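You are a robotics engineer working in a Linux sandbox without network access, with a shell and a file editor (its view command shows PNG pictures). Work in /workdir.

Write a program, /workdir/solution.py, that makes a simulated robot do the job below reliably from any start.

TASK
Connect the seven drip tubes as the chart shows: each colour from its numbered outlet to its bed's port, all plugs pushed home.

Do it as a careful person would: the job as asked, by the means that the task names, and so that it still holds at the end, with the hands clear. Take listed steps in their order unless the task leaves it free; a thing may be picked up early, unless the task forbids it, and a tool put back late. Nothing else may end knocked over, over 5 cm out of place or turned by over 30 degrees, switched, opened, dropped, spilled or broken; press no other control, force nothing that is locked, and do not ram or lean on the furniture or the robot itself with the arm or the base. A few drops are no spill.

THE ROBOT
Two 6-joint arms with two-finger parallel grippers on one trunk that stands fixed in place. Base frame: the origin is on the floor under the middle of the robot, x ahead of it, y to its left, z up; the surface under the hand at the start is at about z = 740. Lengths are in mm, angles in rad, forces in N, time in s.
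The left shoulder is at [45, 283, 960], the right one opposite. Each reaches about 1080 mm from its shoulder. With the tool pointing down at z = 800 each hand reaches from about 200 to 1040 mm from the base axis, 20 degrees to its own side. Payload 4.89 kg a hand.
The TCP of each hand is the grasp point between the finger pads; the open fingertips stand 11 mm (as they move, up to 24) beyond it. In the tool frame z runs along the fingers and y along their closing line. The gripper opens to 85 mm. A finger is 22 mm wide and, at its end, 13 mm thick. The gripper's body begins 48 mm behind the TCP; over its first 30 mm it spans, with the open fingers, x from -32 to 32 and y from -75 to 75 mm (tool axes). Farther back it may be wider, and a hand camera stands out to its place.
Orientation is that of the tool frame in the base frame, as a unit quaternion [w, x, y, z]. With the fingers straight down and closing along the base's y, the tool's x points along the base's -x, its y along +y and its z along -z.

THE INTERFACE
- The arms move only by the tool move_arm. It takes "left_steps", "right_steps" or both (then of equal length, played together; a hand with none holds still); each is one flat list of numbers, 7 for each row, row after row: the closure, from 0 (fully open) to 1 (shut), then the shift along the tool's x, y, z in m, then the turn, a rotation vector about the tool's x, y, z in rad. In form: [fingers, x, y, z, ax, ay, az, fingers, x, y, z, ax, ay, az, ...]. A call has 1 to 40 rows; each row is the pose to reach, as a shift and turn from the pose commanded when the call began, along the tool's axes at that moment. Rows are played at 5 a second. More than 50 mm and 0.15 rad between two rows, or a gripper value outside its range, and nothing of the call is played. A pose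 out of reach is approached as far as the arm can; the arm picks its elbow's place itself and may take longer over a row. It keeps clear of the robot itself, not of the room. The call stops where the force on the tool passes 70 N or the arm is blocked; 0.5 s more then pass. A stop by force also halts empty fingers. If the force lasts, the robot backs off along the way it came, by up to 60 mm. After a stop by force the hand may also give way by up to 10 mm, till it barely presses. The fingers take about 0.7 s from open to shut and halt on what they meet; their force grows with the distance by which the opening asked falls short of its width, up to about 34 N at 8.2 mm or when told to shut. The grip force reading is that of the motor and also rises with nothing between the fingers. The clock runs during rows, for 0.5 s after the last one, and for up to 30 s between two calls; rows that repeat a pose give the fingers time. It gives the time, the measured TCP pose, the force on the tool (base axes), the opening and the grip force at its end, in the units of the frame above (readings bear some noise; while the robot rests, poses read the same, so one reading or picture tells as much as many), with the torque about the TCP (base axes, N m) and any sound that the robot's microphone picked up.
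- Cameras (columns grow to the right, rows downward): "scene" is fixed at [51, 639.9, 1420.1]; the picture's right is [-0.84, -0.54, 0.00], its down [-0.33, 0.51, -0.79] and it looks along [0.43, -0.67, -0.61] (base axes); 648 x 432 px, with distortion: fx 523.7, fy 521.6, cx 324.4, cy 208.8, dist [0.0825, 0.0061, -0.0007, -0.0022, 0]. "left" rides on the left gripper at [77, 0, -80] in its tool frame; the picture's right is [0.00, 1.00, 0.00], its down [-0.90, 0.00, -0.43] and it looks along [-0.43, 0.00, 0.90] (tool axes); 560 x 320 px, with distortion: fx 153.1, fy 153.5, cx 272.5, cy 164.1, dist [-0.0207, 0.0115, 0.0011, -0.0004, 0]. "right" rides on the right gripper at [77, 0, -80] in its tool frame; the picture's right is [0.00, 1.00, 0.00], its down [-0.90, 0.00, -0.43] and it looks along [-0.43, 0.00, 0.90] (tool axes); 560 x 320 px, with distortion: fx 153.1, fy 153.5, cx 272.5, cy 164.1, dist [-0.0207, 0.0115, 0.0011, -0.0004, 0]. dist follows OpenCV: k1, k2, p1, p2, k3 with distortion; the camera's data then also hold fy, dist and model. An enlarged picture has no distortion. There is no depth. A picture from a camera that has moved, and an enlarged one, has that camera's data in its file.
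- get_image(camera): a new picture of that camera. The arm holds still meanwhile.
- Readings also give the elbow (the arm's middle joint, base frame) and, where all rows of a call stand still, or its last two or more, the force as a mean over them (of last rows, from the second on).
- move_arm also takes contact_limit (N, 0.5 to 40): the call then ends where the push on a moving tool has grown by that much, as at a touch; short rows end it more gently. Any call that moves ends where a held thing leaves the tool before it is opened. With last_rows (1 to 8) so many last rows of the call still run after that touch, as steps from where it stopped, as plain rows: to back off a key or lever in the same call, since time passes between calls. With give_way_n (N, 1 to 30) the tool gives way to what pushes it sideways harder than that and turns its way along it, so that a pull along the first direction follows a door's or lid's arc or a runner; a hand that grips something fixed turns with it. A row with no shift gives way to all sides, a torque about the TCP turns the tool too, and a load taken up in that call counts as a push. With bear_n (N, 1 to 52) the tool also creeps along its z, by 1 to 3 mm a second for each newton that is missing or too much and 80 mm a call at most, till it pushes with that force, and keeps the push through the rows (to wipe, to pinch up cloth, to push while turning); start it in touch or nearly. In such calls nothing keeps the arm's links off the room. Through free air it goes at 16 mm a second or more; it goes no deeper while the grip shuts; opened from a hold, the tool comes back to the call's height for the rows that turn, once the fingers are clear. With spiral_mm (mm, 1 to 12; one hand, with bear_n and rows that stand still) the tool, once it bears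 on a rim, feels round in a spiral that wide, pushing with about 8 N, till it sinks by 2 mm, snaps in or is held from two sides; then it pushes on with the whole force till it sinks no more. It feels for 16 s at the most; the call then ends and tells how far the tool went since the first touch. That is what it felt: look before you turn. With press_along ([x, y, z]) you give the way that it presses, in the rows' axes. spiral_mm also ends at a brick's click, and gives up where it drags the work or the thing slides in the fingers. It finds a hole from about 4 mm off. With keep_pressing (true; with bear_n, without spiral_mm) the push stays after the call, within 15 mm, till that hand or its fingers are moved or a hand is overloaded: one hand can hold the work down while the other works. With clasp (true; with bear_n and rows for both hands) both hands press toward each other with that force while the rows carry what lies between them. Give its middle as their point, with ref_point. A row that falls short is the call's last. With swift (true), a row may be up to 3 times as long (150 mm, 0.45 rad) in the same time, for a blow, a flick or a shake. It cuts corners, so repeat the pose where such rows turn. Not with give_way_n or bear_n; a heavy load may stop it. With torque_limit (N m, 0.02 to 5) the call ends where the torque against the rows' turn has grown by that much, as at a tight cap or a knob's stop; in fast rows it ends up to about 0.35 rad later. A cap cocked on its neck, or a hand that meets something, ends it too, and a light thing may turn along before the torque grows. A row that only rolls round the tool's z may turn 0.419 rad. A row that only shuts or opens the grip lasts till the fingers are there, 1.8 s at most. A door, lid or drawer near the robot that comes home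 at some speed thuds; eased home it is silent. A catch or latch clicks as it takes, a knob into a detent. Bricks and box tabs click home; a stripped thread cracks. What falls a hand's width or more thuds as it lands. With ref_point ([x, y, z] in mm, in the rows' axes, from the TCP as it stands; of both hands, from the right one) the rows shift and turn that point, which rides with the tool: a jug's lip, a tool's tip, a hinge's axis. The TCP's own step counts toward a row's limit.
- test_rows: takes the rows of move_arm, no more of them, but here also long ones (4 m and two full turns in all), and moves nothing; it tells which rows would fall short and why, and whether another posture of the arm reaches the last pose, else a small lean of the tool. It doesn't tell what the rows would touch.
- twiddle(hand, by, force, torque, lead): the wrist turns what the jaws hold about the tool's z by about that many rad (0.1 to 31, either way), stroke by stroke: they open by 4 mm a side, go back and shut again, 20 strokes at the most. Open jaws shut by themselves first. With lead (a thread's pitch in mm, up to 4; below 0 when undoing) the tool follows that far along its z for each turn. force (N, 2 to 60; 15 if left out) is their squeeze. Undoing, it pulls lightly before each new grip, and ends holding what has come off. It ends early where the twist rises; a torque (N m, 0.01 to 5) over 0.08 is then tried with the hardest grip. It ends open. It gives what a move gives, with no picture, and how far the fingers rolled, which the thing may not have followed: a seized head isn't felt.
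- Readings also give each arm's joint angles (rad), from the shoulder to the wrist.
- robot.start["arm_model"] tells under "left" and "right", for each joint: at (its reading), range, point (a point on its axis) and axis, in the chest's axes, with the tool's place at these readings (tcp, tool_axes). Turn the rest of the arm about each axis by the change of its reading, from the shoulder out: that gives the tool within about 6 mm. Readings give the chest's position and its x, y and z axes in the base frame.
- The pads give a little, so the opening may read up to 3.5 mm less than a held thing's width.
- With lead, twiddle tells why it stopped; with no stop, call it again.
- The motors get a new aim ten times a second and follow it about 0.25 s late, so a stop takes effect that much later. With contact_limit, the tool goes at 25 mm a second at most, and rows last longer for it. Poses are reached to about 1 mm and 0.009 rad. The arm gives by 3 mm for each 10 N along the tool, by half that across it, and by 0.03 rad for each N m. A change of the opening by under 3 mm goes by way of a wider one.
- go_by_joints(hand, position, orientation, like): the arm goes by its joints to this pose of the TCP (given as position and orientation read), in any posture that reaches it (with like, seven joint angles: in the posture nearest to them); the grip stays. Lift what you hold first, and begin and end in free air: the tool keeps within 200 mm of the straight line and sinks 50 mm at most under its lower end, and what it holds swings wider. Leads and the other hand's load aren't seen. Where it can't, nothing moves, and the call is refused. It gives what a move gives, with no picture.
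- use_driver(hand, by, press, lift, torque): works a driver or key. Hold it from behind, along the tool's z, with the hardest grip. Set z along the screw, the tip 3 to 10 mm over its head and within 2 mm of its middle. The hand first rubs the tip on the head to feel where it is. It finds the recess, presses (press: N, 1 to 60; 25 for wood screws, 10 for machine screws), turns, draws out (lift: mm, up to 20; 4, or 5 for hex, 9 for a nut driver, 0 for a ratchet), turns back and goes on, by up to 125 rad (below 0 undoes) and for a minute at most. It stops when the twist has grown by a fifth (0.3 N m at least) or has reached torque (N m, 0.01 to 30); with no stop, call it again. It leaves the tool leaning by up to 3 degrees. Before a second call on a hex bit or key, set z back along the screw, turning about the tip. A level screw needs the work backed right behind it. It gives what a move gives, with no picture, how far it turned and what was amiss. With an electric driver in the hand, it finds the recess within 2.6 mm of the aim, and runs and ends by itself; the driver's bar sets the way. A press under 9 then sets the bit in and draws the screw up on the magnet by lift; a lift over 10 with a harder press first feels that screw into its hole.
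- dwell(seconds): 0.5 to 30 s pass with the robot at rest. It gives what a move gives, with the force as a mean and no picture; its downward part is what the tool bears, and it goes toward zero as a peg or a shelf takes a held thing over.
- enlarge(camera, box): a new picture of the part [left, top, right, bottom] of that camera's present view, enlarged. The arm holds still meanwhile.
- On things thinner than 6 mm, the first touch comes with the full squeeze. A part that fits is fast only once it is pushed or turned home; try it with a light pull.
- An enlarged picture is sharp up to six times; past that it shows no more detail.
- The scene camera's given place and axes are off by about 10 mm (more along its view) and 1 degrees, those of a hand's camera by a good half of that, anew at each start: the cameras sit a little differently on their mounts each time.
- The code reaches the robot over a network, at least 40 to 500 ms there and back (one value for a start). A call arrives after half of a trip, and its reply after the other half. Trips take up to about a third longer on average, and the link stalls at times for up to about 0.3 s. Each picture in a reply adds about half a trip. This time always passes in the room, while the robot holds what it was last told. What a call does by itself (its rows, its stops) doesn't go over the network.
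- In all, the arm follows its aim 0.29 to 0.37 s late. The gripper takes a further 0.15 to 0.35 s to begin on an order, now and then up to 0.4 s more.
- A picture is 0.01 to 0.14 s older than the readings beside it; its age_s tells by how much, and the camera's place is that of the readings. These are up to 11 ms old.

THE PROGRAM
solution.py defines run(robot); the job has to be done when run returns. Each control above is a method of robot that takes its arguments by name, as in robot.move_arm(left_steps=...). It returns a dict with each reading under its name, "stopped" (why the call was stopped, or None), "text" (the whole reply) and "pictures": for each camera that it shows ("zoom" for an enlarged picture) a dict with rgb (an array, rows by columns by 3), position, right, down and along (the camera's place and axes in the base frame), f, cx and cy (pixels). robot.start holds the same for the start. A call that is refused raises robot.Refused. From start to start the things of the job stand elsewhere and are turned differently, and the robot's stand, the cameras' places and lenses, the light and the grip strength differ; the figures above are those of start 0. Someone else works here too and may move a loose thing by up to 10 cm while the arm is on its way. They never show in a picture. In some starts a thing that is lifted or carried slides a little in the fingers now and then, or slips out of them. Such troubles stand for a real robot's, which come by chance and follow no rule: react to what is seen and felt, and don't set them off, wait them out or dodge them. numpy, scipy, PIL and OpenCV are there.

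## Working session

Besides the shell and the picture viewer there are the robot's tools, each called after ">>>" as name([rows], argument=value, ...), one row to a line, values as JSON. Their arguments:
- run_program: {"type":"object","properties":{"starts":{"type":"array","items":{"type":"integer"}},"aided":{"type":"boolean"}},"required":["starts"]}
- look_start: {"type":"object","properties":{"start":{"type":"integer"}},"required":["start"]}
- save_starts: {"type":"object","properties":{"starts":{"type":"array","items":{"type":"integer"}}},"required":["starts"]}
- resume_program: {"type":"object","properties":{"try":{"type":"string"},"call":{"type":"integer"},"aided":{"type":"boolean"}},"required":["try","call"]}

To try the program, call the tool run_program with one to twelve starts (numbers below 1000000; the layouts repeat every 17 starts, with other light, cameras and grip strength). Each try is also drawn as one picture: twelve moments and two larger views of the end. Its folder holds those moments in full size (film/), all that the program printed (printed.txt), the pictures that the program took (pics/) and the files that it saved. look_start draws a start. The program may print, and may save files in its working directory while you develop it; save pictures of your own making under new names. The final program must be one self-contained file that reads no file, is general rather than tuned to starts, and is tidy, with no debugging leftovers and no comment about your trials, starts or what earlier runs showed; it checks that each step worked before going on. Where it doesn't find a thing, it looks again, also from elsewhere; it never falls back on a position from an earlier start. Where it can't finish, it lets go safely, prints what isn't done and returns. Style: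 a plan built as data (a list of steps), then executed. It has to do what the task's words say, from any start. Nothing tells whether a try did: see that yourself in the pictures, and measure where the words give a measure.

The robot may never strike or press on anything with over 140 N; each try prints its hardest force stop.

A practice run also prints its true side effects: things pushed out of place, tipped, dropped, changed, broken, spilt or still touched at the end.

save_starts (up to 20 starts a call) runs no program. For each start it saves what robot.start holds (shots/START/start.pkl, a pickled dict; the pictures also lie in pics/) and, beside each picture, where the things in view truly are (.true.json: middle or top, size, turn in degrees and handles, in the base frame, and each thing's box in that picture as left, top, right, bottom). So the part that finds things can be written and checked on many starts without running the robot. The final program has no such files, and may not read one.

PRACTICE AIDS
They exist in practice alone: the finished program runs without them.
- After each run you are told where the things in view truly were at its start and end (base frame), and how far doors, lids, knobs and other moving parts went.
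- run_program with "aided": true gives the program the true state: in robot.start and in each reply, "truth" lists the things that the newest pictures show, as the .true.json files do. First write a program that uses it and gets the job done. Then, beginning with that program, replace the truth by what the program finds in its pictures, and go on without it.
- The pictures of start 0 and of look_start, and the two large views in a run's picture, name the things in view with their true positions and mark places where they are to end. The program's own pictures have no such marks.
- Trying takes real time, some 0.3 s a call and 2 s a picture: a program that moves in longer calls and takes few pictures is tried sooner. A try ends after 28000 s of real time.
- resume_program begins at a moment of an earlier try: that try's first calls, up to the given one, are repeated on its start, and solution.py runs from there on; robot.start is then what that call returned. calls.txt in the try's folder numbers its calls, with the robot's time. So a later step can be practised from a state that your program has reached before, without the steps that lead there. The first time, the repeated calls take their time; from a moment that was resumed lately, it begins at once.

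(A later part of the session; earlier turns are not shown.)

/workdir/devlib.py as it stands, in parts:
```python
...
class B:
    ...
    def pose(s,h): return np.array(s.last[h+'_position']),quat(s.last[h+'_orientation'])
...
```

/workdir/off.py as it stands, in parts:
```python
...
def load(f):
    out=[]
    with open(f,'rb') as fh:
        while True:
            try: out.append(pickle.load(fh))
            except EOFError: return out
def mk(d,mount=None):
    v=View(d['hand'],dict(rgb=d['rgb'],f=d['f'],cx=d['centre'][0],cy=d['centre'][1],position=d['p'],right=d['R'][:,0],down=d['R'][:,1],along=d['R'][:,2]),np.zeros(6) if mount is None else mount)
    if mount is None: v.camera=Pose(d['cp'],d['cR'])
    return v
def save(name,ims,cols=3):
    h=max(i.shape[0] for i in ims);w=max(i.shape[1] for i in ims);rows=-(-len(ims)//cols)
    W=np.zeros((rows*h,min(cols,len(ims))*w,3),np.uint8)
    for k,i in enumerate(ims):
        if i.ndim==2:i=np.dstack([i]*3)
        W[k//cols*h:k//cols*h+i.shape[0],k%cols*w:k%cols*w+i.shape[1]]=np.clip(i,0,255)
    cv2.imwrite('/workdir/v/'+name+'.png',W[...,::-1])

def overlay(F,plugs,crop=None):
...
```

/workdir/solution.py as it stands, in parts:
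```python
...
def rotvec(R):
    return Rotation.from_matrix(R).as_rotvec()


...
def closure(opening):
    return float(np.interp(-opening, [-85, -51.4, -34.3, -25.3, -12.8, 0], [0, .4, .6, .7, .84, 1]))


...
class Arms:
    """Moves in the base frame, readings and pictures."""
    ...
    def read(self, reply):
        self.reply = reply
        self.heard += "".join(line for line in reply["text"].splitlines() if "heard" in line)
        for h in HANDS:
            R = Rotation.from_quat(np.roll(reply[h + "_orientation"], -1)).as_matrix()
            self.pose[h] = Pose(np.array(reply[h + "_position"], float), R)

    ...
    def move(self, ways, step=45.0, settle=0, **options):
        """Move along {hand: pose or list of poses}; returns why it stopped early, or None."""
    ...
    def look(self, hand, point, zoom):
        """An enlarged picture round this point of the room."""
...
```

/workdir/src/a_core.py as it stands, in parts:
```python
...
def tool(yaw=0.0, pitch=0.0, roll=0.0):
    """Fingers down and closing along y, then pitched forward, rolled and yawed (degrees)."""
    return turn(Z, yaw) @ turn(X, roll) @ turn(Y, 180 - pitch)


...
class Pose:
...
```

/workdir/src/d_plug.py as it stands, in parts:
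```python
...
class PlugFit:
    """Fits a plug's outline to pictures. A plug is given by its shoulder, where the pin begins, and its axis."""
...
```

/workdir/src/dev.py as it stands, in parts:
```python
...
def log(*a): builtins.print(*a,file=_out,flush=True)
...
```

>>> run_program(starts=[0,1,2,4])

```text
start 0: the program ran to its end; ended at 301 s after 144 calls; force stops 0; side effects: none; picture: runs/017_start0/film.png
truly, at the start (base frame, mm): red drip tube middle [416.0, 104.0, 744.0]; red plug middle [517.0, 88.0, 747.0], turned -85.0 degrees; red plug middle [513.0, 136.0, 747.0], turned -85.0 degrees; blue drip tube middle [385.0, -27.0, 744.0]; blue plug middle [489.0, -44.0, 747.0], turned -85.0 degrees; blue plug middle [474.0, 27.0, 747.0], turned -74.0 degrees; yellow drip tube middle [390.0, 308.0, 744.0]; yellow plug middle [488.0, 294.0, 747.0], turned -91.0 degrees; yellow plug middle [489.0, 342.0, 747.0], turned -91.0 degrees; green drip tube middle [391.0, 175.0, 744.0]; green plug middle [493.0, 184.0, 747.0], turned -71.0 degrees; green plug middle [478.0, 229.0, 747.0], turned -72.0 degrees; orange drip tube middle [268.0, -189.0, 744.0]; orange plug middle [369.0, -176.0, 747.0], turned -96.0 degrees; orange plug middle [364.0, -223.0, 747.0], turned -96.0 degrees; purple drip tube middle [405.0, -137.0, 744.0]
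truly, at the end (base frame, mm): red drip tube middle [439.0, 163.0, 790.0]; red plug middle [533.0, 235.0, 790.0], turned 91.0 degrees; red plug middle [533.0, 90.0, 790.0], turned 90.0 degrees; blue drip tube middle [385.0, -27.0, 744.0]; blue plug middle [489.0, -44.0, 747.0], turned -85.0 degrees; blue plug middle [474.0, 27.0, 747.0], turned -74.0 degrees; yellow drip tube middle [445.0, 105.0, 792.0]; yellow plug middle [533.0, 195.0, 790.0], turned 92.0 degrees; yellow plug middle [533.0, 10.0, 790.0], turned 90.0 degrees; green drip tube middle [391.0, 175.0, 744.0]; green plug middle [493.0, 184.0, 747.0], turned -71.0 degrees; green plug middle [478.0, 229.0, 747.0], turned -72.0 degrees; orange drip tube middle [268.0, -189.0, 744.0]; orange plug middle [369.0, -176.0, 747.0], turned -96.0 degrees; orange plug middle [364.0, -223.0, 747.0], turned -96.0 degrees; purple drip tube middle [405.0, -137.0, 744.0]

start 1: the program ran to its end; ended at 309 s after 144 calls; force stops 0; side effects: none; picture: runs/017_start1/film.png
truly, at the start (base frame, mm): red drip tube middle [576.0, 54.0, 746.0]; red plug middle [676.0, 61.0, 747.0], turned -73.0 degrees; red plug middle [662.0, 107.0, 748.0], turned -73.0 degrees; blue drip tube middle [567.0, -105.0, 746.0]; blue plug middle [667.0, -134.0, 747.0], turned -82.0 degrees; blue plug middle [660.0, -86.0, 747.0], turned -83.0 degrees; yellow drip tube middle [540.0, 223.0, 744.0]; yellow plug middle [641.0, 239.0, 747.0], turned -67.0 degrees; yellow plug middle [622.0, 283.0, 747.0], turned -67.0 degrees; green drip tube middle [541.0, -12.0, 744.0]; green plug middle [642.0, 10.0, 747.0], turned -60.0 degrees; green plug middle [618.0, 51.0, 747.0], turned -60.0 degrees; orange drip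 tube middle [564.0, -269.0, 747.0]; orange plug middle [655.0, -249.0, 747.0], turned -93.0 degrees; orange plug middle [653.0, -297.0, 747.0], turned -93.0 degrees; purple drip tube middle [414.0, -229.0, 744.0]
truly, at the end (base frame, mm): red drip tube middle [589.0, 163.0, 783.0]; red plug middle [683.0, 90.0, 790.0], turned -89.0 degrees; red plug middle [682.0, 235.0, 790.0], turned -89.0 degrees; blue drip tube middle [567.0, -105.0, 746.0]; blue plug middle [667.0, -134.0, 747.0], turned -82.0 degrees; blue plug middle [660.0, -86.0, 747.0], turned -83.0 degrees; yellow drip tube middle [540.0, 223.0, 744.0]; yellow plug middle [641.0, 239.0, 747.0], turned -67.0 degrees; yellow plug middle [622.0, 283.0, 747.0], turned -67.0 degrees; green drip tube middle [539.0, -10.0, 744.0]; green plug middle [642.0, 10.0, 747.0], turned -60.0 degrees; green plug middle [611.0, 64.0, 747.0], turned -53.0 degrees; orange drip tube middle [594.0, -146.0, 787.0]; orange plug middle [683.0, -215.0, 790.0], turned 89.0 degrees; orange plug middle [683.0, -70.0, 790.0], turned 89.0 degrees; purple drip tube middle [414.0, -229.0, 744.0]

start 2: the program ran to its end; ended at 106 s after 60 calls; force stops 0; side effects: dt white tube a is still touched; picture: runs/017_start2/film.png
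truly, at the start (base frame, mm): red drip tube middle [477.0, 174.0, 744.0]; red plug middle [570.0, 134.0, 747.0], turned -99.0 degrees; red plug middle [578.0, 181.0, 747.0], turned -99.0 degrees; blue drip tube middle [498.0, -157.0, 744.0]; blue plug middle [581.0, -217.0, 747.0], turned -112.0 degrees; blue plug middle [599.0, -173.0, 747.0], turned -112.0 degrees; yellow drip tube middle [340.0, 169.0, 745.0]; yellow plug middle [447.0, 177.0, 748.0], turned -70.0 degrees; yellow plug middle [406.0, 256.0, 747.0], turned -52.0 degrees; green drip tube middle [380.0, 55.0, 744.0]; green plug middle [475.0, 17.0, 747.0], turned -98.0 degrees; green plug middle [481.0, 65.0, 747.0], turned -98.0 degrees; orange drip tube middle [508.0, -260.0, 744.0]; orange plug middle [609.0, -271.0, 747.0], turned -110.0 degrees; orange plug middle [593.0, -316.0, 747.0], turned -110.0 degrees; purple drip tube middle [320.0, -281.0, 744.0]
truly, at the end (base frame, mm): red drip tube middle [477.0, 174.0, 744.0]; red plug middle [570.0, 134.0, 747.0], turned -99.0 degrees; red plug middle [578.0, 181.0, 747.0], turned -99.0 degrees; blue drip tube middle [498.0, -157.0, 744.0]; blue plug middle [581.0, -217.0, 747.0], turned -112.0 degrees; blue plug middle [599.0, -173.0, 747.0], turned -112.0 degrees; yellow drip tube middle [340.0, 169.0, 745.0]; yellow plug middle [447.0, 177.0, 748.0], turned -70.0 degrees; yellow plug middle [406.0, 256.0, 747.0], turned -52.0 degrees; green drip tube middle [380.0, 55.0, 744.0]; green plug middle [475.0, 17.0, 747.0], turned -98.0 degrees; green plug middle [481.0, 65.0, 747.0], turned -98.0 degrees; orange drip tube middle [508.0, -260.0, 744.0]; orange plug middle [609.0, -271.0, 747.0], turned -110.0 degrees; orange plug middle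 [593.0, -316.0, 747.0], turned -110.0 degrees; purple drip tube middle [320.0, -281.0, 744.0]
stopped in row 10 (right hand): the arm was blocked (forearm on something outside); the commanded pose is now the measured one

start 4: the program ran to its end; ended at 254 s after 129 calls; force stops 0; side effects: dt red tube a is still touched; dt red tube b is still touched; picture: runs/017_start4/film.png
truly, at the start (base frame, mm): red drip tube middle [409.0, 183.0, 744.0]; red plug middle [504.0, 147.0, 747.0], turned -97.0 degrees; red plug middle [510.0, 195.0, 747.0], turned -97.0 degrees; blue drip tube middle [422.0, -193.0, 744.0]; blue plug middle [516.0, -151.0, 747.0], turned -52.0 degrees; blue plug middle [479.0, -106.0, 747.0], turned -47.0 degrees; yellow drip tube middle [237.0, 234.0, 744.0]; yellow plug middle [315.0, 166.0, 747.0], turned -116.0 degrees; yellow plug middle [340.0, 225.0, 747.0], turned -110.0 degrees; green drip tube middle [424.0, 72.0, 744.0]; green plug middle [522.0, 45.0, 747.0], turned -92.0 degrees; green plug middle [524.0, 93.0, 747.0], turned -92.0 degrees; orange drip tube middle [402.0, -259.0, 746.0]; orange plug middle [488.0, -308.0, 748.0], turned -133.0 degrees; orange plug middle [470.0, -334.0, 747.0], turned -125.0 degrees; purple drip tube middle [249.0, -361.0, 744.0]
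truly, at the end (base frame, mm): red drip tube middle [414.0, 86.0, 823.0]; red plug middle [522.0, 186.0, 790.0], turned 89.0 degrees; red plug middle [460.0, -14.0, 858.0], turned 110.0 degrees; blue drip tube middle [422.0, -193.0, 744.0]; blue plug middle [516.0, -151.0, 747.0], turned -52.0 degrees; blue plug middle [479.0, -106.0, 747.0], turned -47.0 degrees; yellow drip tube middle [237.0, 234.0, 744.0]; yellow plug middle [315.0, 166.0, 747.0], turned -116.0 degrees; yellow plug middle [340.0, 225.0, 747.0], turned -110.0 degrees; green drip tube middle [445.0, 13.0, 782.0]; green plug middle [533.0, -80.0, 790.0], turned -90.0 degrees; green plug middle [532.0, 105.0, 790.0], turned -88.0 degrees; orange drip tube middle [402.0, -259.0, 746.0]; orange plug middle [488.0, -308.0, 748.0], turned -133.0 degrees; orange plug middle [470.0, -334.0, 747.0], turned -125.0 degrees; purple drip tube middle [249.0, -361.0, 744.0]
stopped in row 9 (left hand): the force on the tool changed by as much as was asked; the commanded pose now lies on the row's line, as far along as the tool got
```

```bash
cd /workdir && cut -c1-210 runs/017_start0/out.txt | sed -n '10,75p'; echo; tail -n 12 runs/017_start2/out.txt | cut -c1-230; echo; tail -n 12 runs/017_start4/out.txt | cut -c1-230
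```

```text
  #13 t=22.2 l [480.7 140.3 867.8] err [-0.1  0.4 -0.7] 0.4 F [-0.2, -0.1, -0.3] op 16.9  
  #13 t=22.2 r [ 480.9 -200.1  870.3] err [0.1 0.  1.8] 0.4 F [-0.1, 0.7, -0.6] op 16.9  
  #16 t=26.0 l [513.3 159.  899.8] err [ 0.3 -1.   0.8] 0.5 F [0.3, 0.5, -0.3] op 16.9  
  #16 t=26.0 r [ 512.9 -178.5  900. ] err [-0.1  1.5  1. ] 0.2 F [0.2, -1.2, 0.3] op 16.9  
  #19 t=29.8 l [479.8 181.6 868.6] err [-1.   1.5  0.1] 0.2 F [-0.1, 0.4, -0.1] op 16.9  
  #19 t=29.8 r [ 479.7 -160.2  869.8] err [-1.1 -0.3  1.3] 0.4 F [-0.6, 0.3, -0.7] op 16.9  
  #22 t=32.9 l [473.9 140.5 877.2] err [-1.2 -0.9  0.4] 0.3 F [-0.1, 0.1, -0.1] op 16.9  
  #22 t=32.9 r [ 474.7 -197.2  879. ] err [-0.4  1.4  2.2] 0.3 F [0.3, -0.7, 0.0] op 16.9  
  #25 t=36.6 l [490.1 100.4 869.9] err [-0.1  0.4  0.1] 0.2 F [-0.4, -0.4, 0.5] op 16.9  
  #25 t=36.6 r [ 489.8 -239.8  869.6] err [-0.4  0.2 -0.2] 0.3 F [-0.9, -0.5, 0.0] op 16.9  
== pick_up_tube () None call 27 cpu 11
  #28 t=43.8 l [-152.4  235.2  306.1] err [ 0.6  0.2 -1.8] 0.4 F [-1.2, -0.2, -0.9] op 16.9  
  #28 t=43.8 r [-153.3 -143.3  309.1] err [-0.2  1.7  1.2] 0.4 F [0.1, 0.2, -0.4] op 16.9  
  pinch ('red', array([-134.6,  108.3]), array([1. , 0.1]), np.float64(95.0))
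  #33 t=54.4 l [-134.5  106.3   50.3] err [ 0.1 -2.   1.3] 0.3 F [-0.6, 0.1, -0.6] op 16.9  
  #33 t=54.4 r [-171.7 -299.6  311.2] err [-1.7 -0.   1.2] 0.6 F [-0.5, -0.4, 0.1] op 16.9  
  recentre [ 8.1 -0.9] [99.8  7. ]
  #35 t=57.1 l [-126.2  107.5   34.7] err [0.3 0.1 0.7] 0.2 F [0.7, -1.0, -0.9] op 16.9  
  #36 t=60.4 l [-127.1  109.3  -14.4] err [-0.6  1.9  1.6] 0.3 F [-0.4, 0.6, 0.0] op 16.9  
  #37 t=62.9 l [-126.6  107.2  -25.4] err [-0.1 -0.2  1.6] 0.3 F [0.2, 0.1, 0.8] op 16.9 stopped in row 7 (left hand): the force on the tool changed by as much as was asked; the commanded pose now lies on the r
  #38 t=64.6 l [-126.7  107.1  -25.3] err [-0.1 -0.1  0.1] 0.0 F [0.7, 0.2, -0.7] op 5.5  
  #40 t=76.2 l [-190.6  107.4  201.1] err [-0.6  0.   1.1] 0.2 F [0.3, 0.0, -0.6] op 5.5  
== take_plug () red call 40 cpu 18
  #41 t=78.1 r [-170.1 -299.5  310.1] err [-0.1  0.1  0.1] 0.3 F [0.0, 0.7, -0.5] op 40.0  
  #42 t=81.7 l [-215.3   29.5  364.6] err [-0.3 -0.9 -0.4] 0.2 F [0.2, 0.6, -0.5] op 5.5  
  #42 t=81.7 r [-277.1 -145.8  149.1] err [-0.1  0.8 -0.9] 0.4 F [-0.2, 0.6, -0.2] op 40.0  
  #44 t=86.1 r [-277.6 -146.2  149.5] err [-0.6  0.4 -0.5] 0.5 F [-0.7, 0.6, 0.3] op 40.0  
  #46 t=88.9 r [-121.3 -148.4  152. ] err [ 1.5 -0.3  2. ] 0.2 F [0.4, -0.4, -0.2] op 40.0  
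  search [24, 25] [(array([-201.8,   30.4,  155.4]), array([ 37.,  10., -92.]), 0.8), (array([-201.8,   30.4,  155.3]), array([ 37.,  11., -92.]), 0.8), (array([-218.9,   68.8,  135.6]), array([ 18.,  37., -91.
  #48 t=94.4 r [-198.4  -39.5  201.8] err [-2.8  0.6  2.1] 0.1 F [-0.6, 0.9, 0.6] op 40.0  
  #49 t=96.6 r [-205.6   13.9  176.8] err [ 0.3 -0.9 -0.8] 0.2 F [-0.1, -0.1, 0.4] op 40.0  
  #50 t=98.5 r [-205.5   13.8  176.8] err [ 0.1 -0.1  0. ] 0.1 F [0.0, -0.7, -0.2] op 14.1  
  #51 t=100.5 l [-215.    29.4  364.4] err [0. 0. 0.] 0.0 F [0.8, 0.3, -0.6] op 30.2  
  #52 t=101.7 l [-215.3   31.2  405.7] err [-0.3  0.8  0.7] 0.3 F [1.2, 0.6, -0.2] op 30.2  
== take_plug () red call 52 cpu 22
  #53 t=104.3 l [-170.6  357.   309. ] err [-0.6 -3.4 -1. ] 0.4 F [0.2, 0.2, -0.1] op 39.4  
  #54 t=107.9 r [-171.4  -29.1  359.9] err [-1.4  0.5 -0.1] 0.1 F [-0.4, 0.0, -0.3] op 14.1  
  #54 t=107.9 l [-273.7  212.1  151.1] err [3.3 4.8 1.1] 0.2 F [-1.0, 0.2, 0.1] op 39.4  
  #56 t=112.3 l [-278.   208.   149.2] err [-1.   0.7 -0.8] 0.2 F [-0.1, -0.2, 0.4] op 39.4  
  #58 t=115.0 l [-122.1  206.5  149.9] err [ 0.8 -2.3 -0.1] 0.1 F [-0.3, -0.2, 0.3] op 39.4  
  search [26, 27] [(array([-182.2,   40.2,  134.3]), array([ 44., -18., -88.]), 0.81), (array([-182.4,   40.5,  134.6]), array([ 44., -17., -88.]), 0.81), (array([-175. ,   64.2,  152.5]), array([ 70.,  39., -6
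  #60 t=120.1 l [-180.9  114.4  174.3] err [-2.7  0.9  0.5] 0.2 F [0.3, -0.2, 0.3] op 39.4  
  #61 t=122.4 l [-187.3   55.9  155.9] err [ 0.4 -1.5  1. ] 0.3 F [-0.6, -0.6, -0.7] op 39.4  
  #62 t=124.5 l [-187.3   56.1  155.2] err [ 0.   0.2 -0.7] 0.2 F [0.2, -0.1, 0.2] op 14.3  
  #63 t=128.0 l [-180.8  131.3  211. ] err [-0.8  1.   1. ] 0.5 F [0.1, -0.8, -0.7] op 14.7  
  #63 t=128.0 r [-177.3  -70.4  210.5] err [ 2.7 -0.7  0.5] 0.3 F [-0.7, -0.5, 0.1] op 14.1  
== plug_in ('bed',) red call 63 cpu 25
  #64 t=131.2 l [-95.9 271.9  79.4] err [ 1.3 -1.1  0.5] 0.2 F [1.0, -0.5, 0.1] op 14.2  
  #64 t=131.2 r [-99.5  57.9  78.8] err [-2.3  1.  -0.1] 0.3 F [-0.5, 0.9, 0.2] op 14.1  
  view 28 r err [-1.86  0.39 -1.38] [0.06 0.15 0.04]
  view 29 l err [ 2.09 -1.07  0.02] [-0.11 -0.2   0.02]
  inhand left ROSES [0.84 0.29 0.55] [ 0.1 18.  -0. ]
  #67 t=136.2 l [-63.3 268.9  13. ] err [-2.5  0.6 -1.1] 0.6 F [-1.0, -0.2, 0.1] op 14.2  
  view 30 l err [-1.82  0.55 -1.13] [-0.03  0.34 -0.4 ]
  #69 t=138.6 l [-39.4 266.4  14.4] err [ 0.4 -1.9  0.3] 0.3 F [-0.7, -0.6, -0.4] op 14.2  
  view 31 l err [ 0.93 -1.99 -0.12] [ 0.23 -0.05  0.13]
  #71 t=142.1 l [-35.6 269.1  14.2] err [-2.8  0.8  0.1] 0.3 F [-6.3, -2.2, 4.0] op 14.2  
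  #72 t=145.1 l [-23.7 268.5  15.1] err [-2.9  0.3  1. ] 0.3 F [-14.6, -0.7, 5.5] op 14.2  heard: snap
  #73 t=147.2 l [-23.7 268.5  15.1] err [0. 0. 0.] 0.2 F [-1.3, 0.5, -0.2] op 24.4  
  #74 t=149.4 l [-62.2 269.1  77.3] err [ 4.6  0.8 -1.8] 0.1 F [-0.1, -0.7, -0.5] op 24.4  
== plug_in ('outlet',) red call 74 cpu 25
  #75 t=151.6 r [-95.6 111.3  77.8] err [ 1.6 -0.6 -1.1] 0.2 F [0.2, -0.2, 0.5] op 14.1  
  #75 t=151.6 l [-98.8 327.7  79.5] err [-1.6 -0.3  0.6] 0.3 F [-0.8, -0.4, -0.5] op 24.4  
  view 32 l err [-0.7  -0.49  0.62] [ 0.34 -0.12  0.1 ]
  view 33 r err [ 1.86 -1.61 -2.32] [0.03 0.1  0.11]
  inhand right 1 [ 0.21 -0.66  7.3 ] [ 0.7 22.3 -0.3]

  #50 t=84.8 l [-204.7   90.1  188.9] err [0. 0. 0.] 0.1 F [-0.4, 0.3, 0.1] op 14.8  
  #51 t=86.6 r [-215.4   79.6  378.6] err [0.  0.  0.1] 0.5 F [-0.6, 0.0, 0.5] op 30.7  
  #52 t=87.6 r [-214.2   77.1  419.7] err [ 0.8 -2.4 -0.3] 0.3 F [-0.2, -0.2, 0.3] op 30.7  
== take_plug () white call 52 cpu 21
  #53 t=90.0 r [-171.5 -247.7  309.9] err [-1.5  2.8 -0.1] 0.4 F [0.7, -0.4, -0.2] op 39.3  
  #54 t=93.4 l [-169.6  139.   359.3] err [ 0.4 -0.5 -0.7] 0.1 F [0.6, -0.7, -1.8] op 14.8  
  #54 t=93.4 r [-275.4  -98.5  149.7] err [ 1.5 -1.1 -0.3] 0.3 F [0.1, 0.9, -1.0] op 39.3  
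  #56 t=97.4 r [-276.1  -97.9  150.5] err [ 0.8 -0.5  0.5] 0.2 F [-0.9, -0.3, 0.3] op 39.3  
  #58 t=99.6 r [-123.1 -101.6  151. ] err [-0.2 -2.6  1. ] 0.4 F [-0.2, 0.3, 0.2] op 39.3  
  search [26, 27] [(array([-171.7,   56.1,  124. ]), array([ 31.,  90., -30.]), 0.56), (array([-165.1,   39.3,  151.7]), array([ 60.,  56., -57.]), 0.52), (array([-153.8,   15.9,  147.3]), array([ 51.,  56., -65.]), 0.51)]
  #60 t=106.0 r [-213.1  -16.8   97.1] err [  5.5 -11.8  19.4] 6.6 F [0.2, -0.5, -0.4] op 39.3 stopped in row 10 (right hand): the arm was blocked (forearm on something outside); the commanded pose is now the measured one 
!! TROUBLE stopped in row 10 (right hand): the arm was blocked (forearm on something outside); the commanded pose is now the measured one

== plug_in ('bed',) red call 121 cpu 38
  #122 t=243.7 l [-98.7 272.2  77.8] err [-1.5 -0.9 -1.1] 0.3 F [-0.4, -1.2, -0.6] op 14.8  
  #122 t=243.7 r [-97.9  58.9  78.6] err [-0.7  2.  -0.3] 0.4 F [1.2, 0.8, -0.7] op 14.3  
  view 45 r err [-0.01  2.29 -1.38] [ 0.14 -0.38  0.13]
  view 46 l err [-1.61 -0.74 -1.02] [ 0.06  0.12 -0.15]
  inhand left ROSES [-1.12  0.16  0.72] [-1.4 21.9  0.6]
  #125 t=248.3 l [-62.7 269.9  14.1] err [ 0.   1.7 -0.1] 0.3 F [-0.3, -0.5, 0.2] op 14.8  
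  view 47 l err [-0.14  2.06 -0.03] [ 0.02  0.09 -0.23]
  #127 t=250.5 l [-40.6 268.3  14.6] err [1.1 0.1 0.4] 0.4 F [-0.8, -0.7, 0.5] op 14.8  
  view 48 l err [0.88 0.41 0.19] [-0.01  0.08  0.34]
  #129 t=253.7 l [-36.  268.1  14.1] err [-1.3 -0.1 -0.1] 0.2 F [-1.0, 0.6, 0.5] op 14.8 stopped in row 9 (left hand): the force on the tool changed by as much as was asked; the commanded pose now lies on the row's line, as far a 
!! TROUBLE stopped in row 9 (left hand): the force on the tool changed by as much as was asked; the commanded pose now lies on the row's line, as far along as the tool got
```

View /workdir/runs/017_start2/film.png

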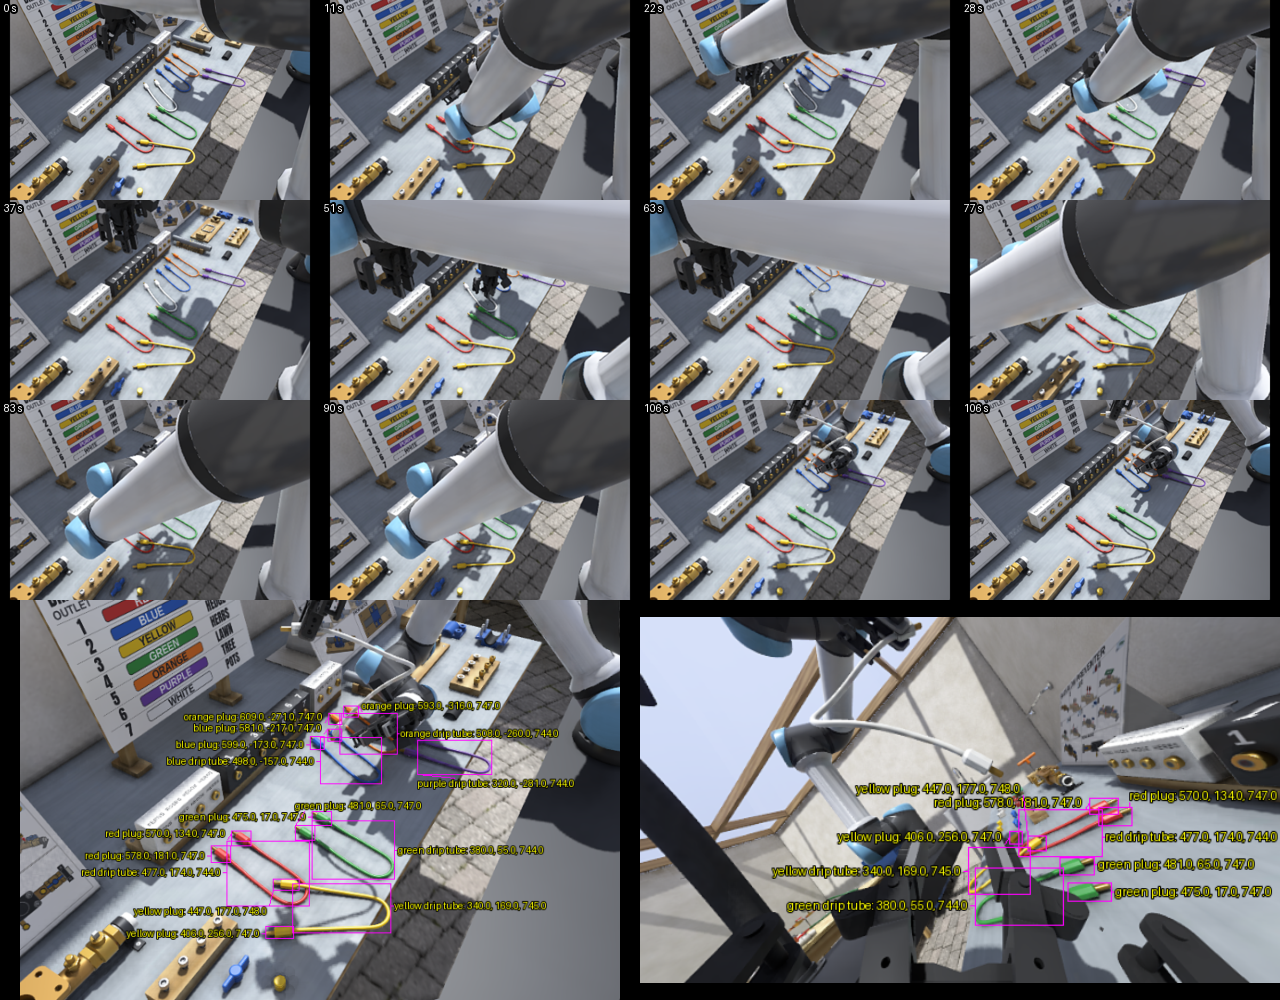

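```bash
cd /workdir && cat >> off.py <<'E'
def runlog(d):
    L=load(f'/workdir/runs/{d}/log.pkl');V={e['n']:e for e in L if e['tag']=='view'}
    S=[e for e in L if e['tag']=='state' and e['state']['manifold'] is not None]
    return L,V,(Pose(*S[0]['state']['manifold']) if S else None)
E
cat > t10.py <<'E'
from off import *
ims=[]
for d in sys.argv[1:]:
    L,V,m=runlog(d)
    for e in L:
        if e['tag']=='search':
            F=PlugFit([mk(V[n]['v']) for n in e['views']],e['colour']);ims+=overlay(F,e['r'][:1])
save('a',ims,3)
ims=[]
for d in ('017_start0','017_start1','017_start4'):
    L,V,m=runlog(d)
    for e in L:
        if e['tag']=='inhand':
            vs=[mk(V[n]['v']) for n in e['views']];F=PlugFit(vs,e['colour']);P=vs[1].tool@Pose(e['p'],e['R']);ims+=overlay(F,[(P.p,P.R[:,0],0)],300 if 0 else 460)
save('b',[cv2.resize(i,(300,300),interpolation=cv2.INTER_AREA) for i in ims],6)
E
python t10.py 017_start2; grep -h -E "inhand|search" runs/017_start*/out.txt | cut -c1-130
```

```text
  search [24, 25] [(array([-201.8,   30.4,  155.4]), array([ 37.,  10., -92.]), 0.8), (array([-201.8,   30.4,  155.3]), array([ 37
  search [26, 27] [(array([-182.2,   40.2,  134.3]), array([ 44., -18., -88.]), 0.81), (array([-182.4,   40.5,  134.6]), array([ 4
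  inhand left ROSES [0.84 0.29 0.55] [ 0.1 18.  -0. ]
  inhand right 1 [ 0.21 -0.66  7.3 ] [ 0.7 22.3 -0.3]
  search [41, 42] [(array([-180.7,   43.9,  150.7]), array([ 45.,  21., -87.]), 0.68), (array([-189.8,   40.3,  168. ]), array([-4
  search [43, 44] [(array([-170.5,   38.3,  139.8]), array([ 42., -11., -90.]), 0.75), (array([-179.5,   40.2,  158.7]), array([-4
  inhand left HEDGE [-1.3   0.51  3.34] [-0.2 20.3  0.1]
  inhand right 3 [-0.21 -0.69 -1.68] [ 0.7 18.  -0.2]
  search [24, 25] [(array([-200.5,   37.2,  144.6]), array([ 32.,  10., -94.]), 0.83), (array([-200.6,   36.7,  145. ]), array([ 3
  search [26, 27] [(array([-185. ,   44.7,  128.7]), array([ 44., -11., -89.]), 0.82), (array([-185. ,   44.7,  128.7]), array([ 4
  inhand left ROSES [-0.66 -0.    1.56] [-0.1 17.9  0. ]
  inhand right 1 [-0.31 -0.4   1.19] [ 1.1 23.7 -0.5]
  search [41, 42] [(array([-254.1,   42.6,  177.1]), array([  6.,  -8., -99.]), 0.69), (array([-231. ,   71.6,  189.1]), array([-1
  search [43, 44] [(array([-185.5,   28.1,  134.9]), array([ 40.,   1., -92.]), 0.83), (array([-185.5,   28. ,  134.9]), array([ 4
  inhand right LAWN [ 1.   -0.66 -2.  ] [ 1.1 20.8 -0.4]
  inhand left 5 [-4.56  0.39  0.47] [-0.7 21.4  0.3]
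  search [24, 25] [(array([-198.4,   71. ,  169. ]), array([ 45., -20., -87.]), 0.72), (array([-182.6,  106.3,  179. ]), array([ -
  search [26, 27] [(array([-171.7,   56.1,  124. ]), array([ 31.,  90., -30.]), 0.56), (array([-165.1,   39.3,  151.7]), array([ 6
  search [24, 25] [(array([-197.2,   86.6,  154.6]), array([ 37.,  15., -92.]), 0.62), (array([-190.4,   96.8,  140.8]), array([ 3
  search [26, 27] [(array([-179.2,   90.4,  134.1]), array([ 42., -17., -89.]), 0.73), (array([-175.9,  104.5,  145.6]), array([ 6
  inhand left HERBS [-1.88  0.4   1.33] [-1.6 21.4  0.6]
  inhand right 4 [-0.16 -0.44  2.87] [ 1.1 20.9 -0.4]
  search [41, 42] [(array([-196. ,   96. ,  151.6]), array([ 37.,  13., -92.]), 0.69), (array([-195.8,   96.7,  150.8]), array([ 3
  search [43, 44] [(array([-182.3,   89.3,  143.6]), array([ 44., -14., -89.]), 0.81), (array([-179.5,   99.9,  151.5]), array([ 6
  inhand left ROSES [-1.12  0.16  0.72] [-1.4 21.9  0.6]
```

View /workdir/v/a.png

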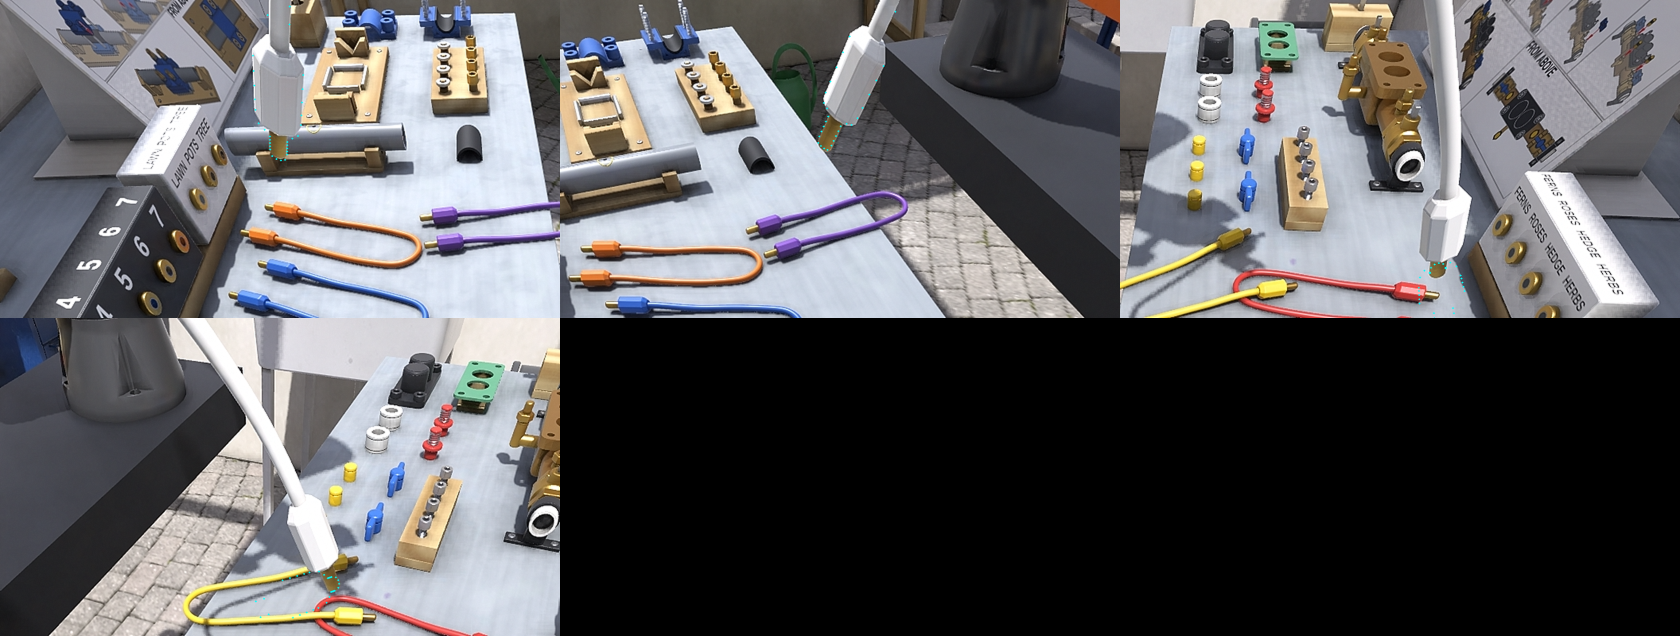

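View /workdir/v/b.png

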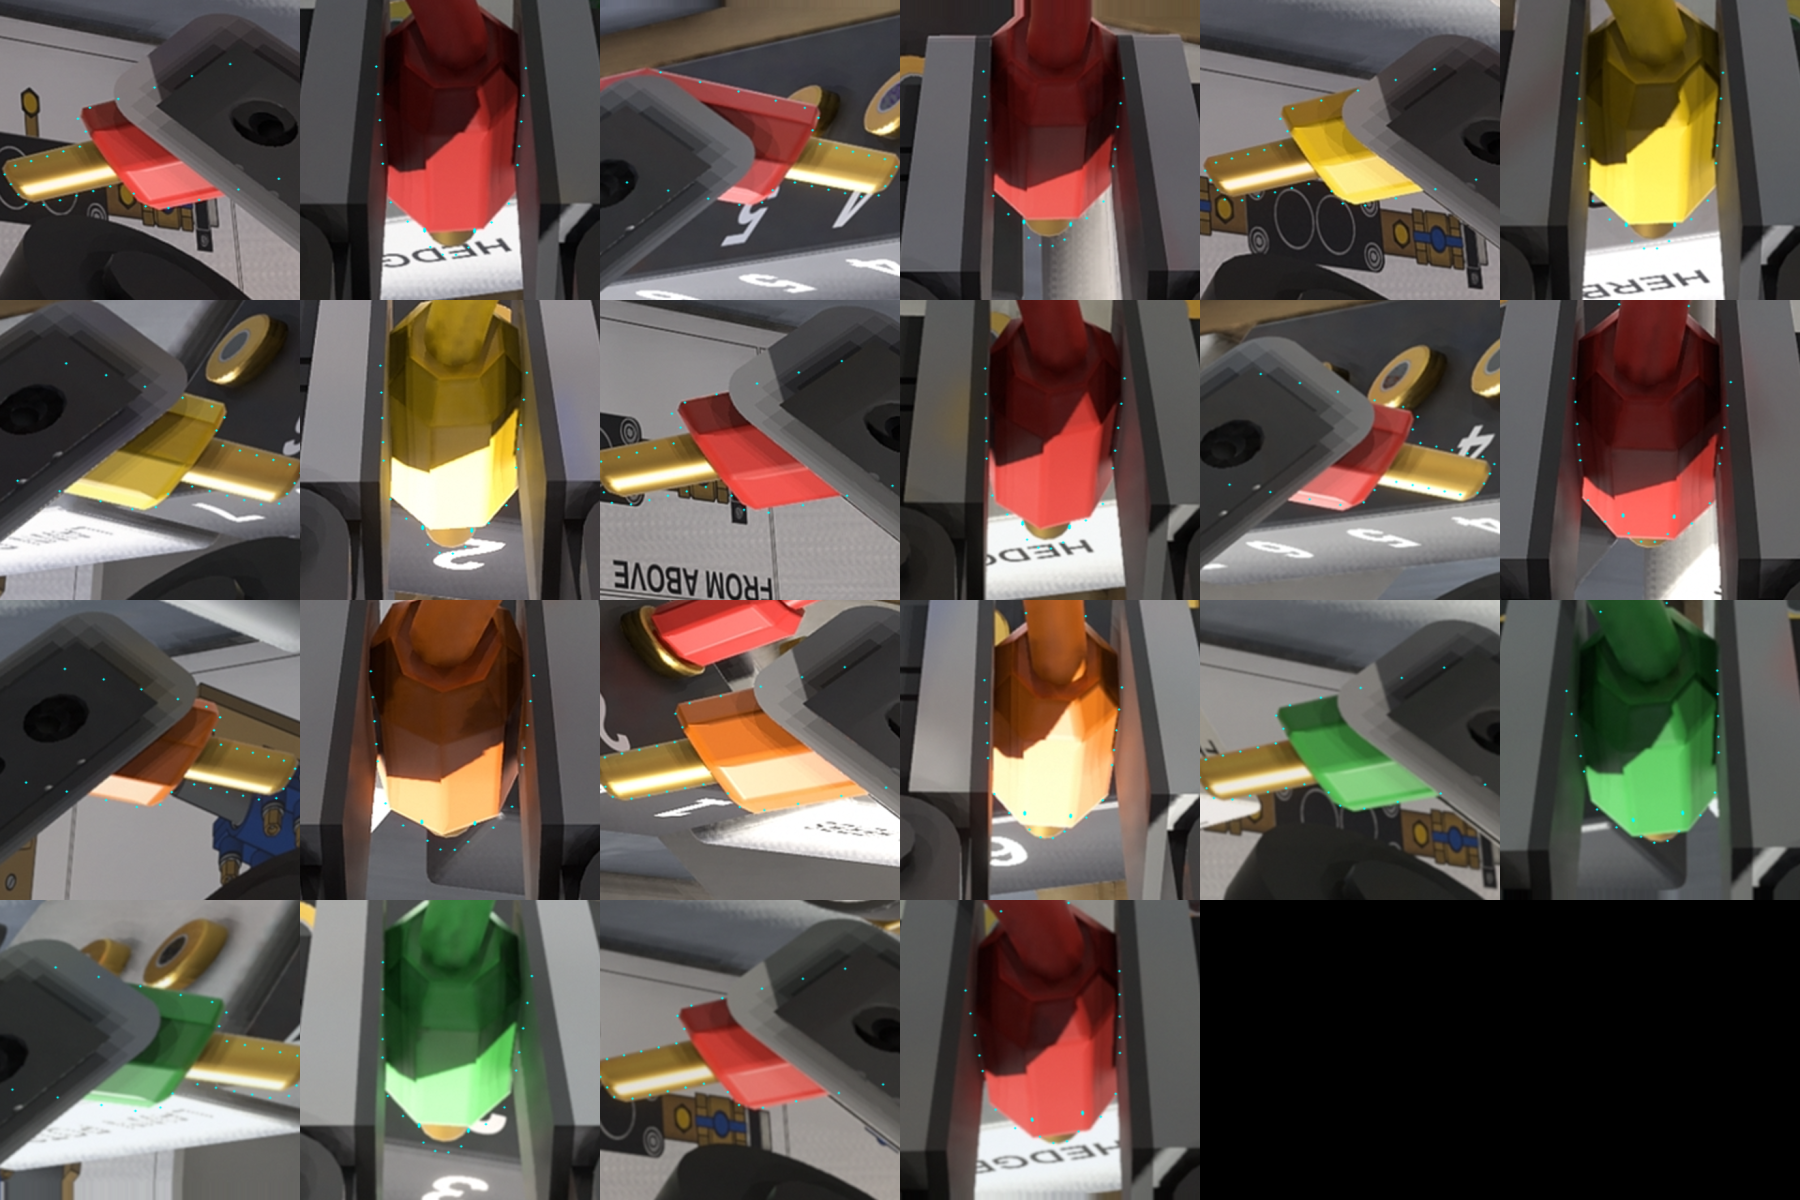

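```bash
cd /workdir && cat > e4.py <<'E'
def run(robot):
    A=Arms(robot);h='left'
    A.grip[h]=closure(16)
    A.move({h:Pose(np.array([450,200,900.]),tool(0,22))},settle=3)
    v=A.look(h,[500,200,800],3);p0=v.tool;cmd=np.zeros(3)
    def mv(d,n=1,settle=2,**k):
        nonlocal cmd
        d=np.array(d,float);rows=[]
        for i in list(range(1,n+1))+[n]*settle: rows+=[A.grip[h],*(p0.R.T@d*i/n/1000),0,0,0]
        A.read(robot.move_arm(left_steps=[float(x) for x in rows],**k));cmd=cmd+d;r=A.pose[h].p-p0.p-cmd
        v=A.look(h,[500,200,800],3)
        log(d,n,settle,'cam',np.array2string(v.tool.p-p0.p-cmd,precision=2),np.array2string(np.degrees(rotvec(v.tool.R@p0.R.T)),precision=2),'read',r)
    mv([0,0,0]);mv([0,0,0])
    for i in range(3):mv([1,0,0])
    for i in range(2):mv([0,1,0])
    for i in range(2):mv([0,0,-1])
    for i in range(2):mv([0,-1,0])
    for i in range(3):mv([5,0,0],5)
    for i in range(3):mv([-5,0,0],5)
    for i in range(2):mv([20,0,0],3)
    for i in range(2):mv([-20,0,0],3)
    for i in range(2):mv([0,0,20],3)
    for i in range(2):mv([0,0,-20],3)
    for i in range(3):mv([5,0,0],7,0,contact_limit=8)
    mv([0,0,0])
E
cat src/[a-e]_*.py src/dev.py e4.py > solution.py
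```

```text
(no output)
```

>>> run_program(starts=[0,4])

```text
start 0: the program ran to its end; ended at 73 s after 60 calls; force stops 0; side effects: none; picture: runs/018_start0/film.png
truly, at the start (base frame, mm): red drip tube middle [416.0, 104.0, 744.0]; red plug middle [517.0, 88.0, 747.0], turned -85.0 degrees; red plug middle [513.0, 136.0, 747.0], turned -85.0 degrees; blue drip tube middle [385.0, -27.0, 744.0]; blue plug middle [489.0, -44.0, 747.0], turned -85.0 degrees; blue plug middle [474.0, 27.0, 747.0], turned -74.0 degrees; yellow drip tube middle [390.0, 308.0, 744.0]; yellow plug middle [488.0, 294.0, 747.0], turned -91.0 degrees; yellow plug middle [489.0, 342.0, 747.0], turned -91.0 degrees; green drip tube middle [391.0, 175.0, 744.0]; green plug middle [493.0, 184.0, 747.0], turned -71.0 degrees; green plug middle [478.0, 229.0, 747.0], turned -72.0 degrees; orange drip tube middle [268.0, -189.0, 744.0]; orange plug middle [369.0, -176.0, 747.0], turned -96.0 degrees; orange plug middle [364.0, -223.0, 747.0], turned -96.0 degrees; purple drip tube middle [405.0, -137.0, 744.0]
truly, at the end (base frame, mm): red drip tube middle [416.0, 104.0, 744.0]; red plug middle [517.0, 88.0, 747.0], turned -85.0 degrees; red plug middle [513.0, 136.0, 747.0], turned -85.0 degrees; blue drip tube middle [385.0, -27.0, 744.0]; blue plug middle [489.0, -44.0, 747.0], turned -85.0 degrees; blue plug middle [474.0, 27.0, 747.0], turned -74.0 degrees; yellow drip tube middle [390.0, 308.0, 744.0]; yellow plug middle [488.0, 294.0, 747.0], turned -91.0 degrees; yellow plug middle [489.0, 342.0, 747.0], turned -91.0 degrees; green drip tube middle [391.0, 175.0, 744.0]; green plug middle [493.0, 184.0, 747.0], turned -71.0 degrees;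 green plug middle [478.0, 229.0, 747.0], turned -72.0 degrees; orange drip tube middle [268.0, -189.0, 744.0]; orange plug middle [369.0, -176.0, 747.0], turned -96.0 degrees; orange plug middle [364.0, -223.0, 747.0], turned -96.0 degrees; purple drip tube middle [405.0, -137.0, 744.0]

start 4: the program ran to its end; ended at 67 s after 60 calls; force stops 0; side effects: none; picture: runs/018_start4/film.png
truly, at the start (base frame, mm): red drip tube middle [409.0, 183.0, 744.0]; red plug middle [504.0, 147.0, 747.0], turned -97.0 degrees; red plug middle [510.0, 195.0, 747.0], turned -97.0 degrees; blue drip tube middle [422.0, -193.0, 744.0]; blue plug middle [516.0, -151.0, 747.0], turned -52.0 degrees; blue plug middle [479.0, -106.0, 747.0], turned -47.0 degrees; yellow drip tube middle [237.0, 234.0, 744.0]; yellow plug middle [315.0, 166.0, 747.0], turned -116.0 degrees; yellow plug middle [340.0, 225.0, 747.0], turned -110.0 degrees; green drip tube middle [424.0, 72.0, 744.0]; green plug middle [522.0, 45.0, 747.0], turned -92.0 degrees; green plug middle [524.0, 93.0, 747.0], turned -92.0 degrees; orange drip tube middle [402.0, -259.0, 746.0]; orange plug middle [488.0, -308.0, 748.0], turned -133.0 degrees; orange plug middle [470.0, -334.0, 747.0], turned -125.0 degrees; purple drip tube middle [249.0, -361.0, 744.0]
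truly, at the end (base frame, mm): red drip tube middle [409.0, 183.0, 744.0]; red plug middle [504.0, 147.0, 747.0], turned -97.0 degrees; red plug middle [510.0, 195.0, 747.0], turned -97.0 degrees; blue drip tube middle [422.0, -193.0, 744.0]; blue plug middle [516.0, -151.0, 747.0], turned -52.0 degrees; blue plug middle [479.0, -106.0, 747.0], turned -47.0 degrees; yellow drip tube middle [237.0, 234.0, 744.0]; yellow plug middle [315.0, 166.0, 747.0], turned -116.0 degrees; yellow plug middle [340.0, 225.0, 747.0], turned -110.0 degrees; green drip tube middle [424.0, 72.0, 744.0]; green plug middle [522.0, 45.0, 747.0], turned -92.0 degrees; green plug middle [524.0, 93.0, 747.0], turned -92.0 degrees; orange drip tube middle [402.0, -259.0, 746.0]; orange plug middle [488.0, -308.0, 748.0], turned -133.0 degrees; orange plug middle [470.0, -334.0, 747.0], turned -125.0 degrees; purple drip tube middle [249.0, -361.0, 744.0]
```

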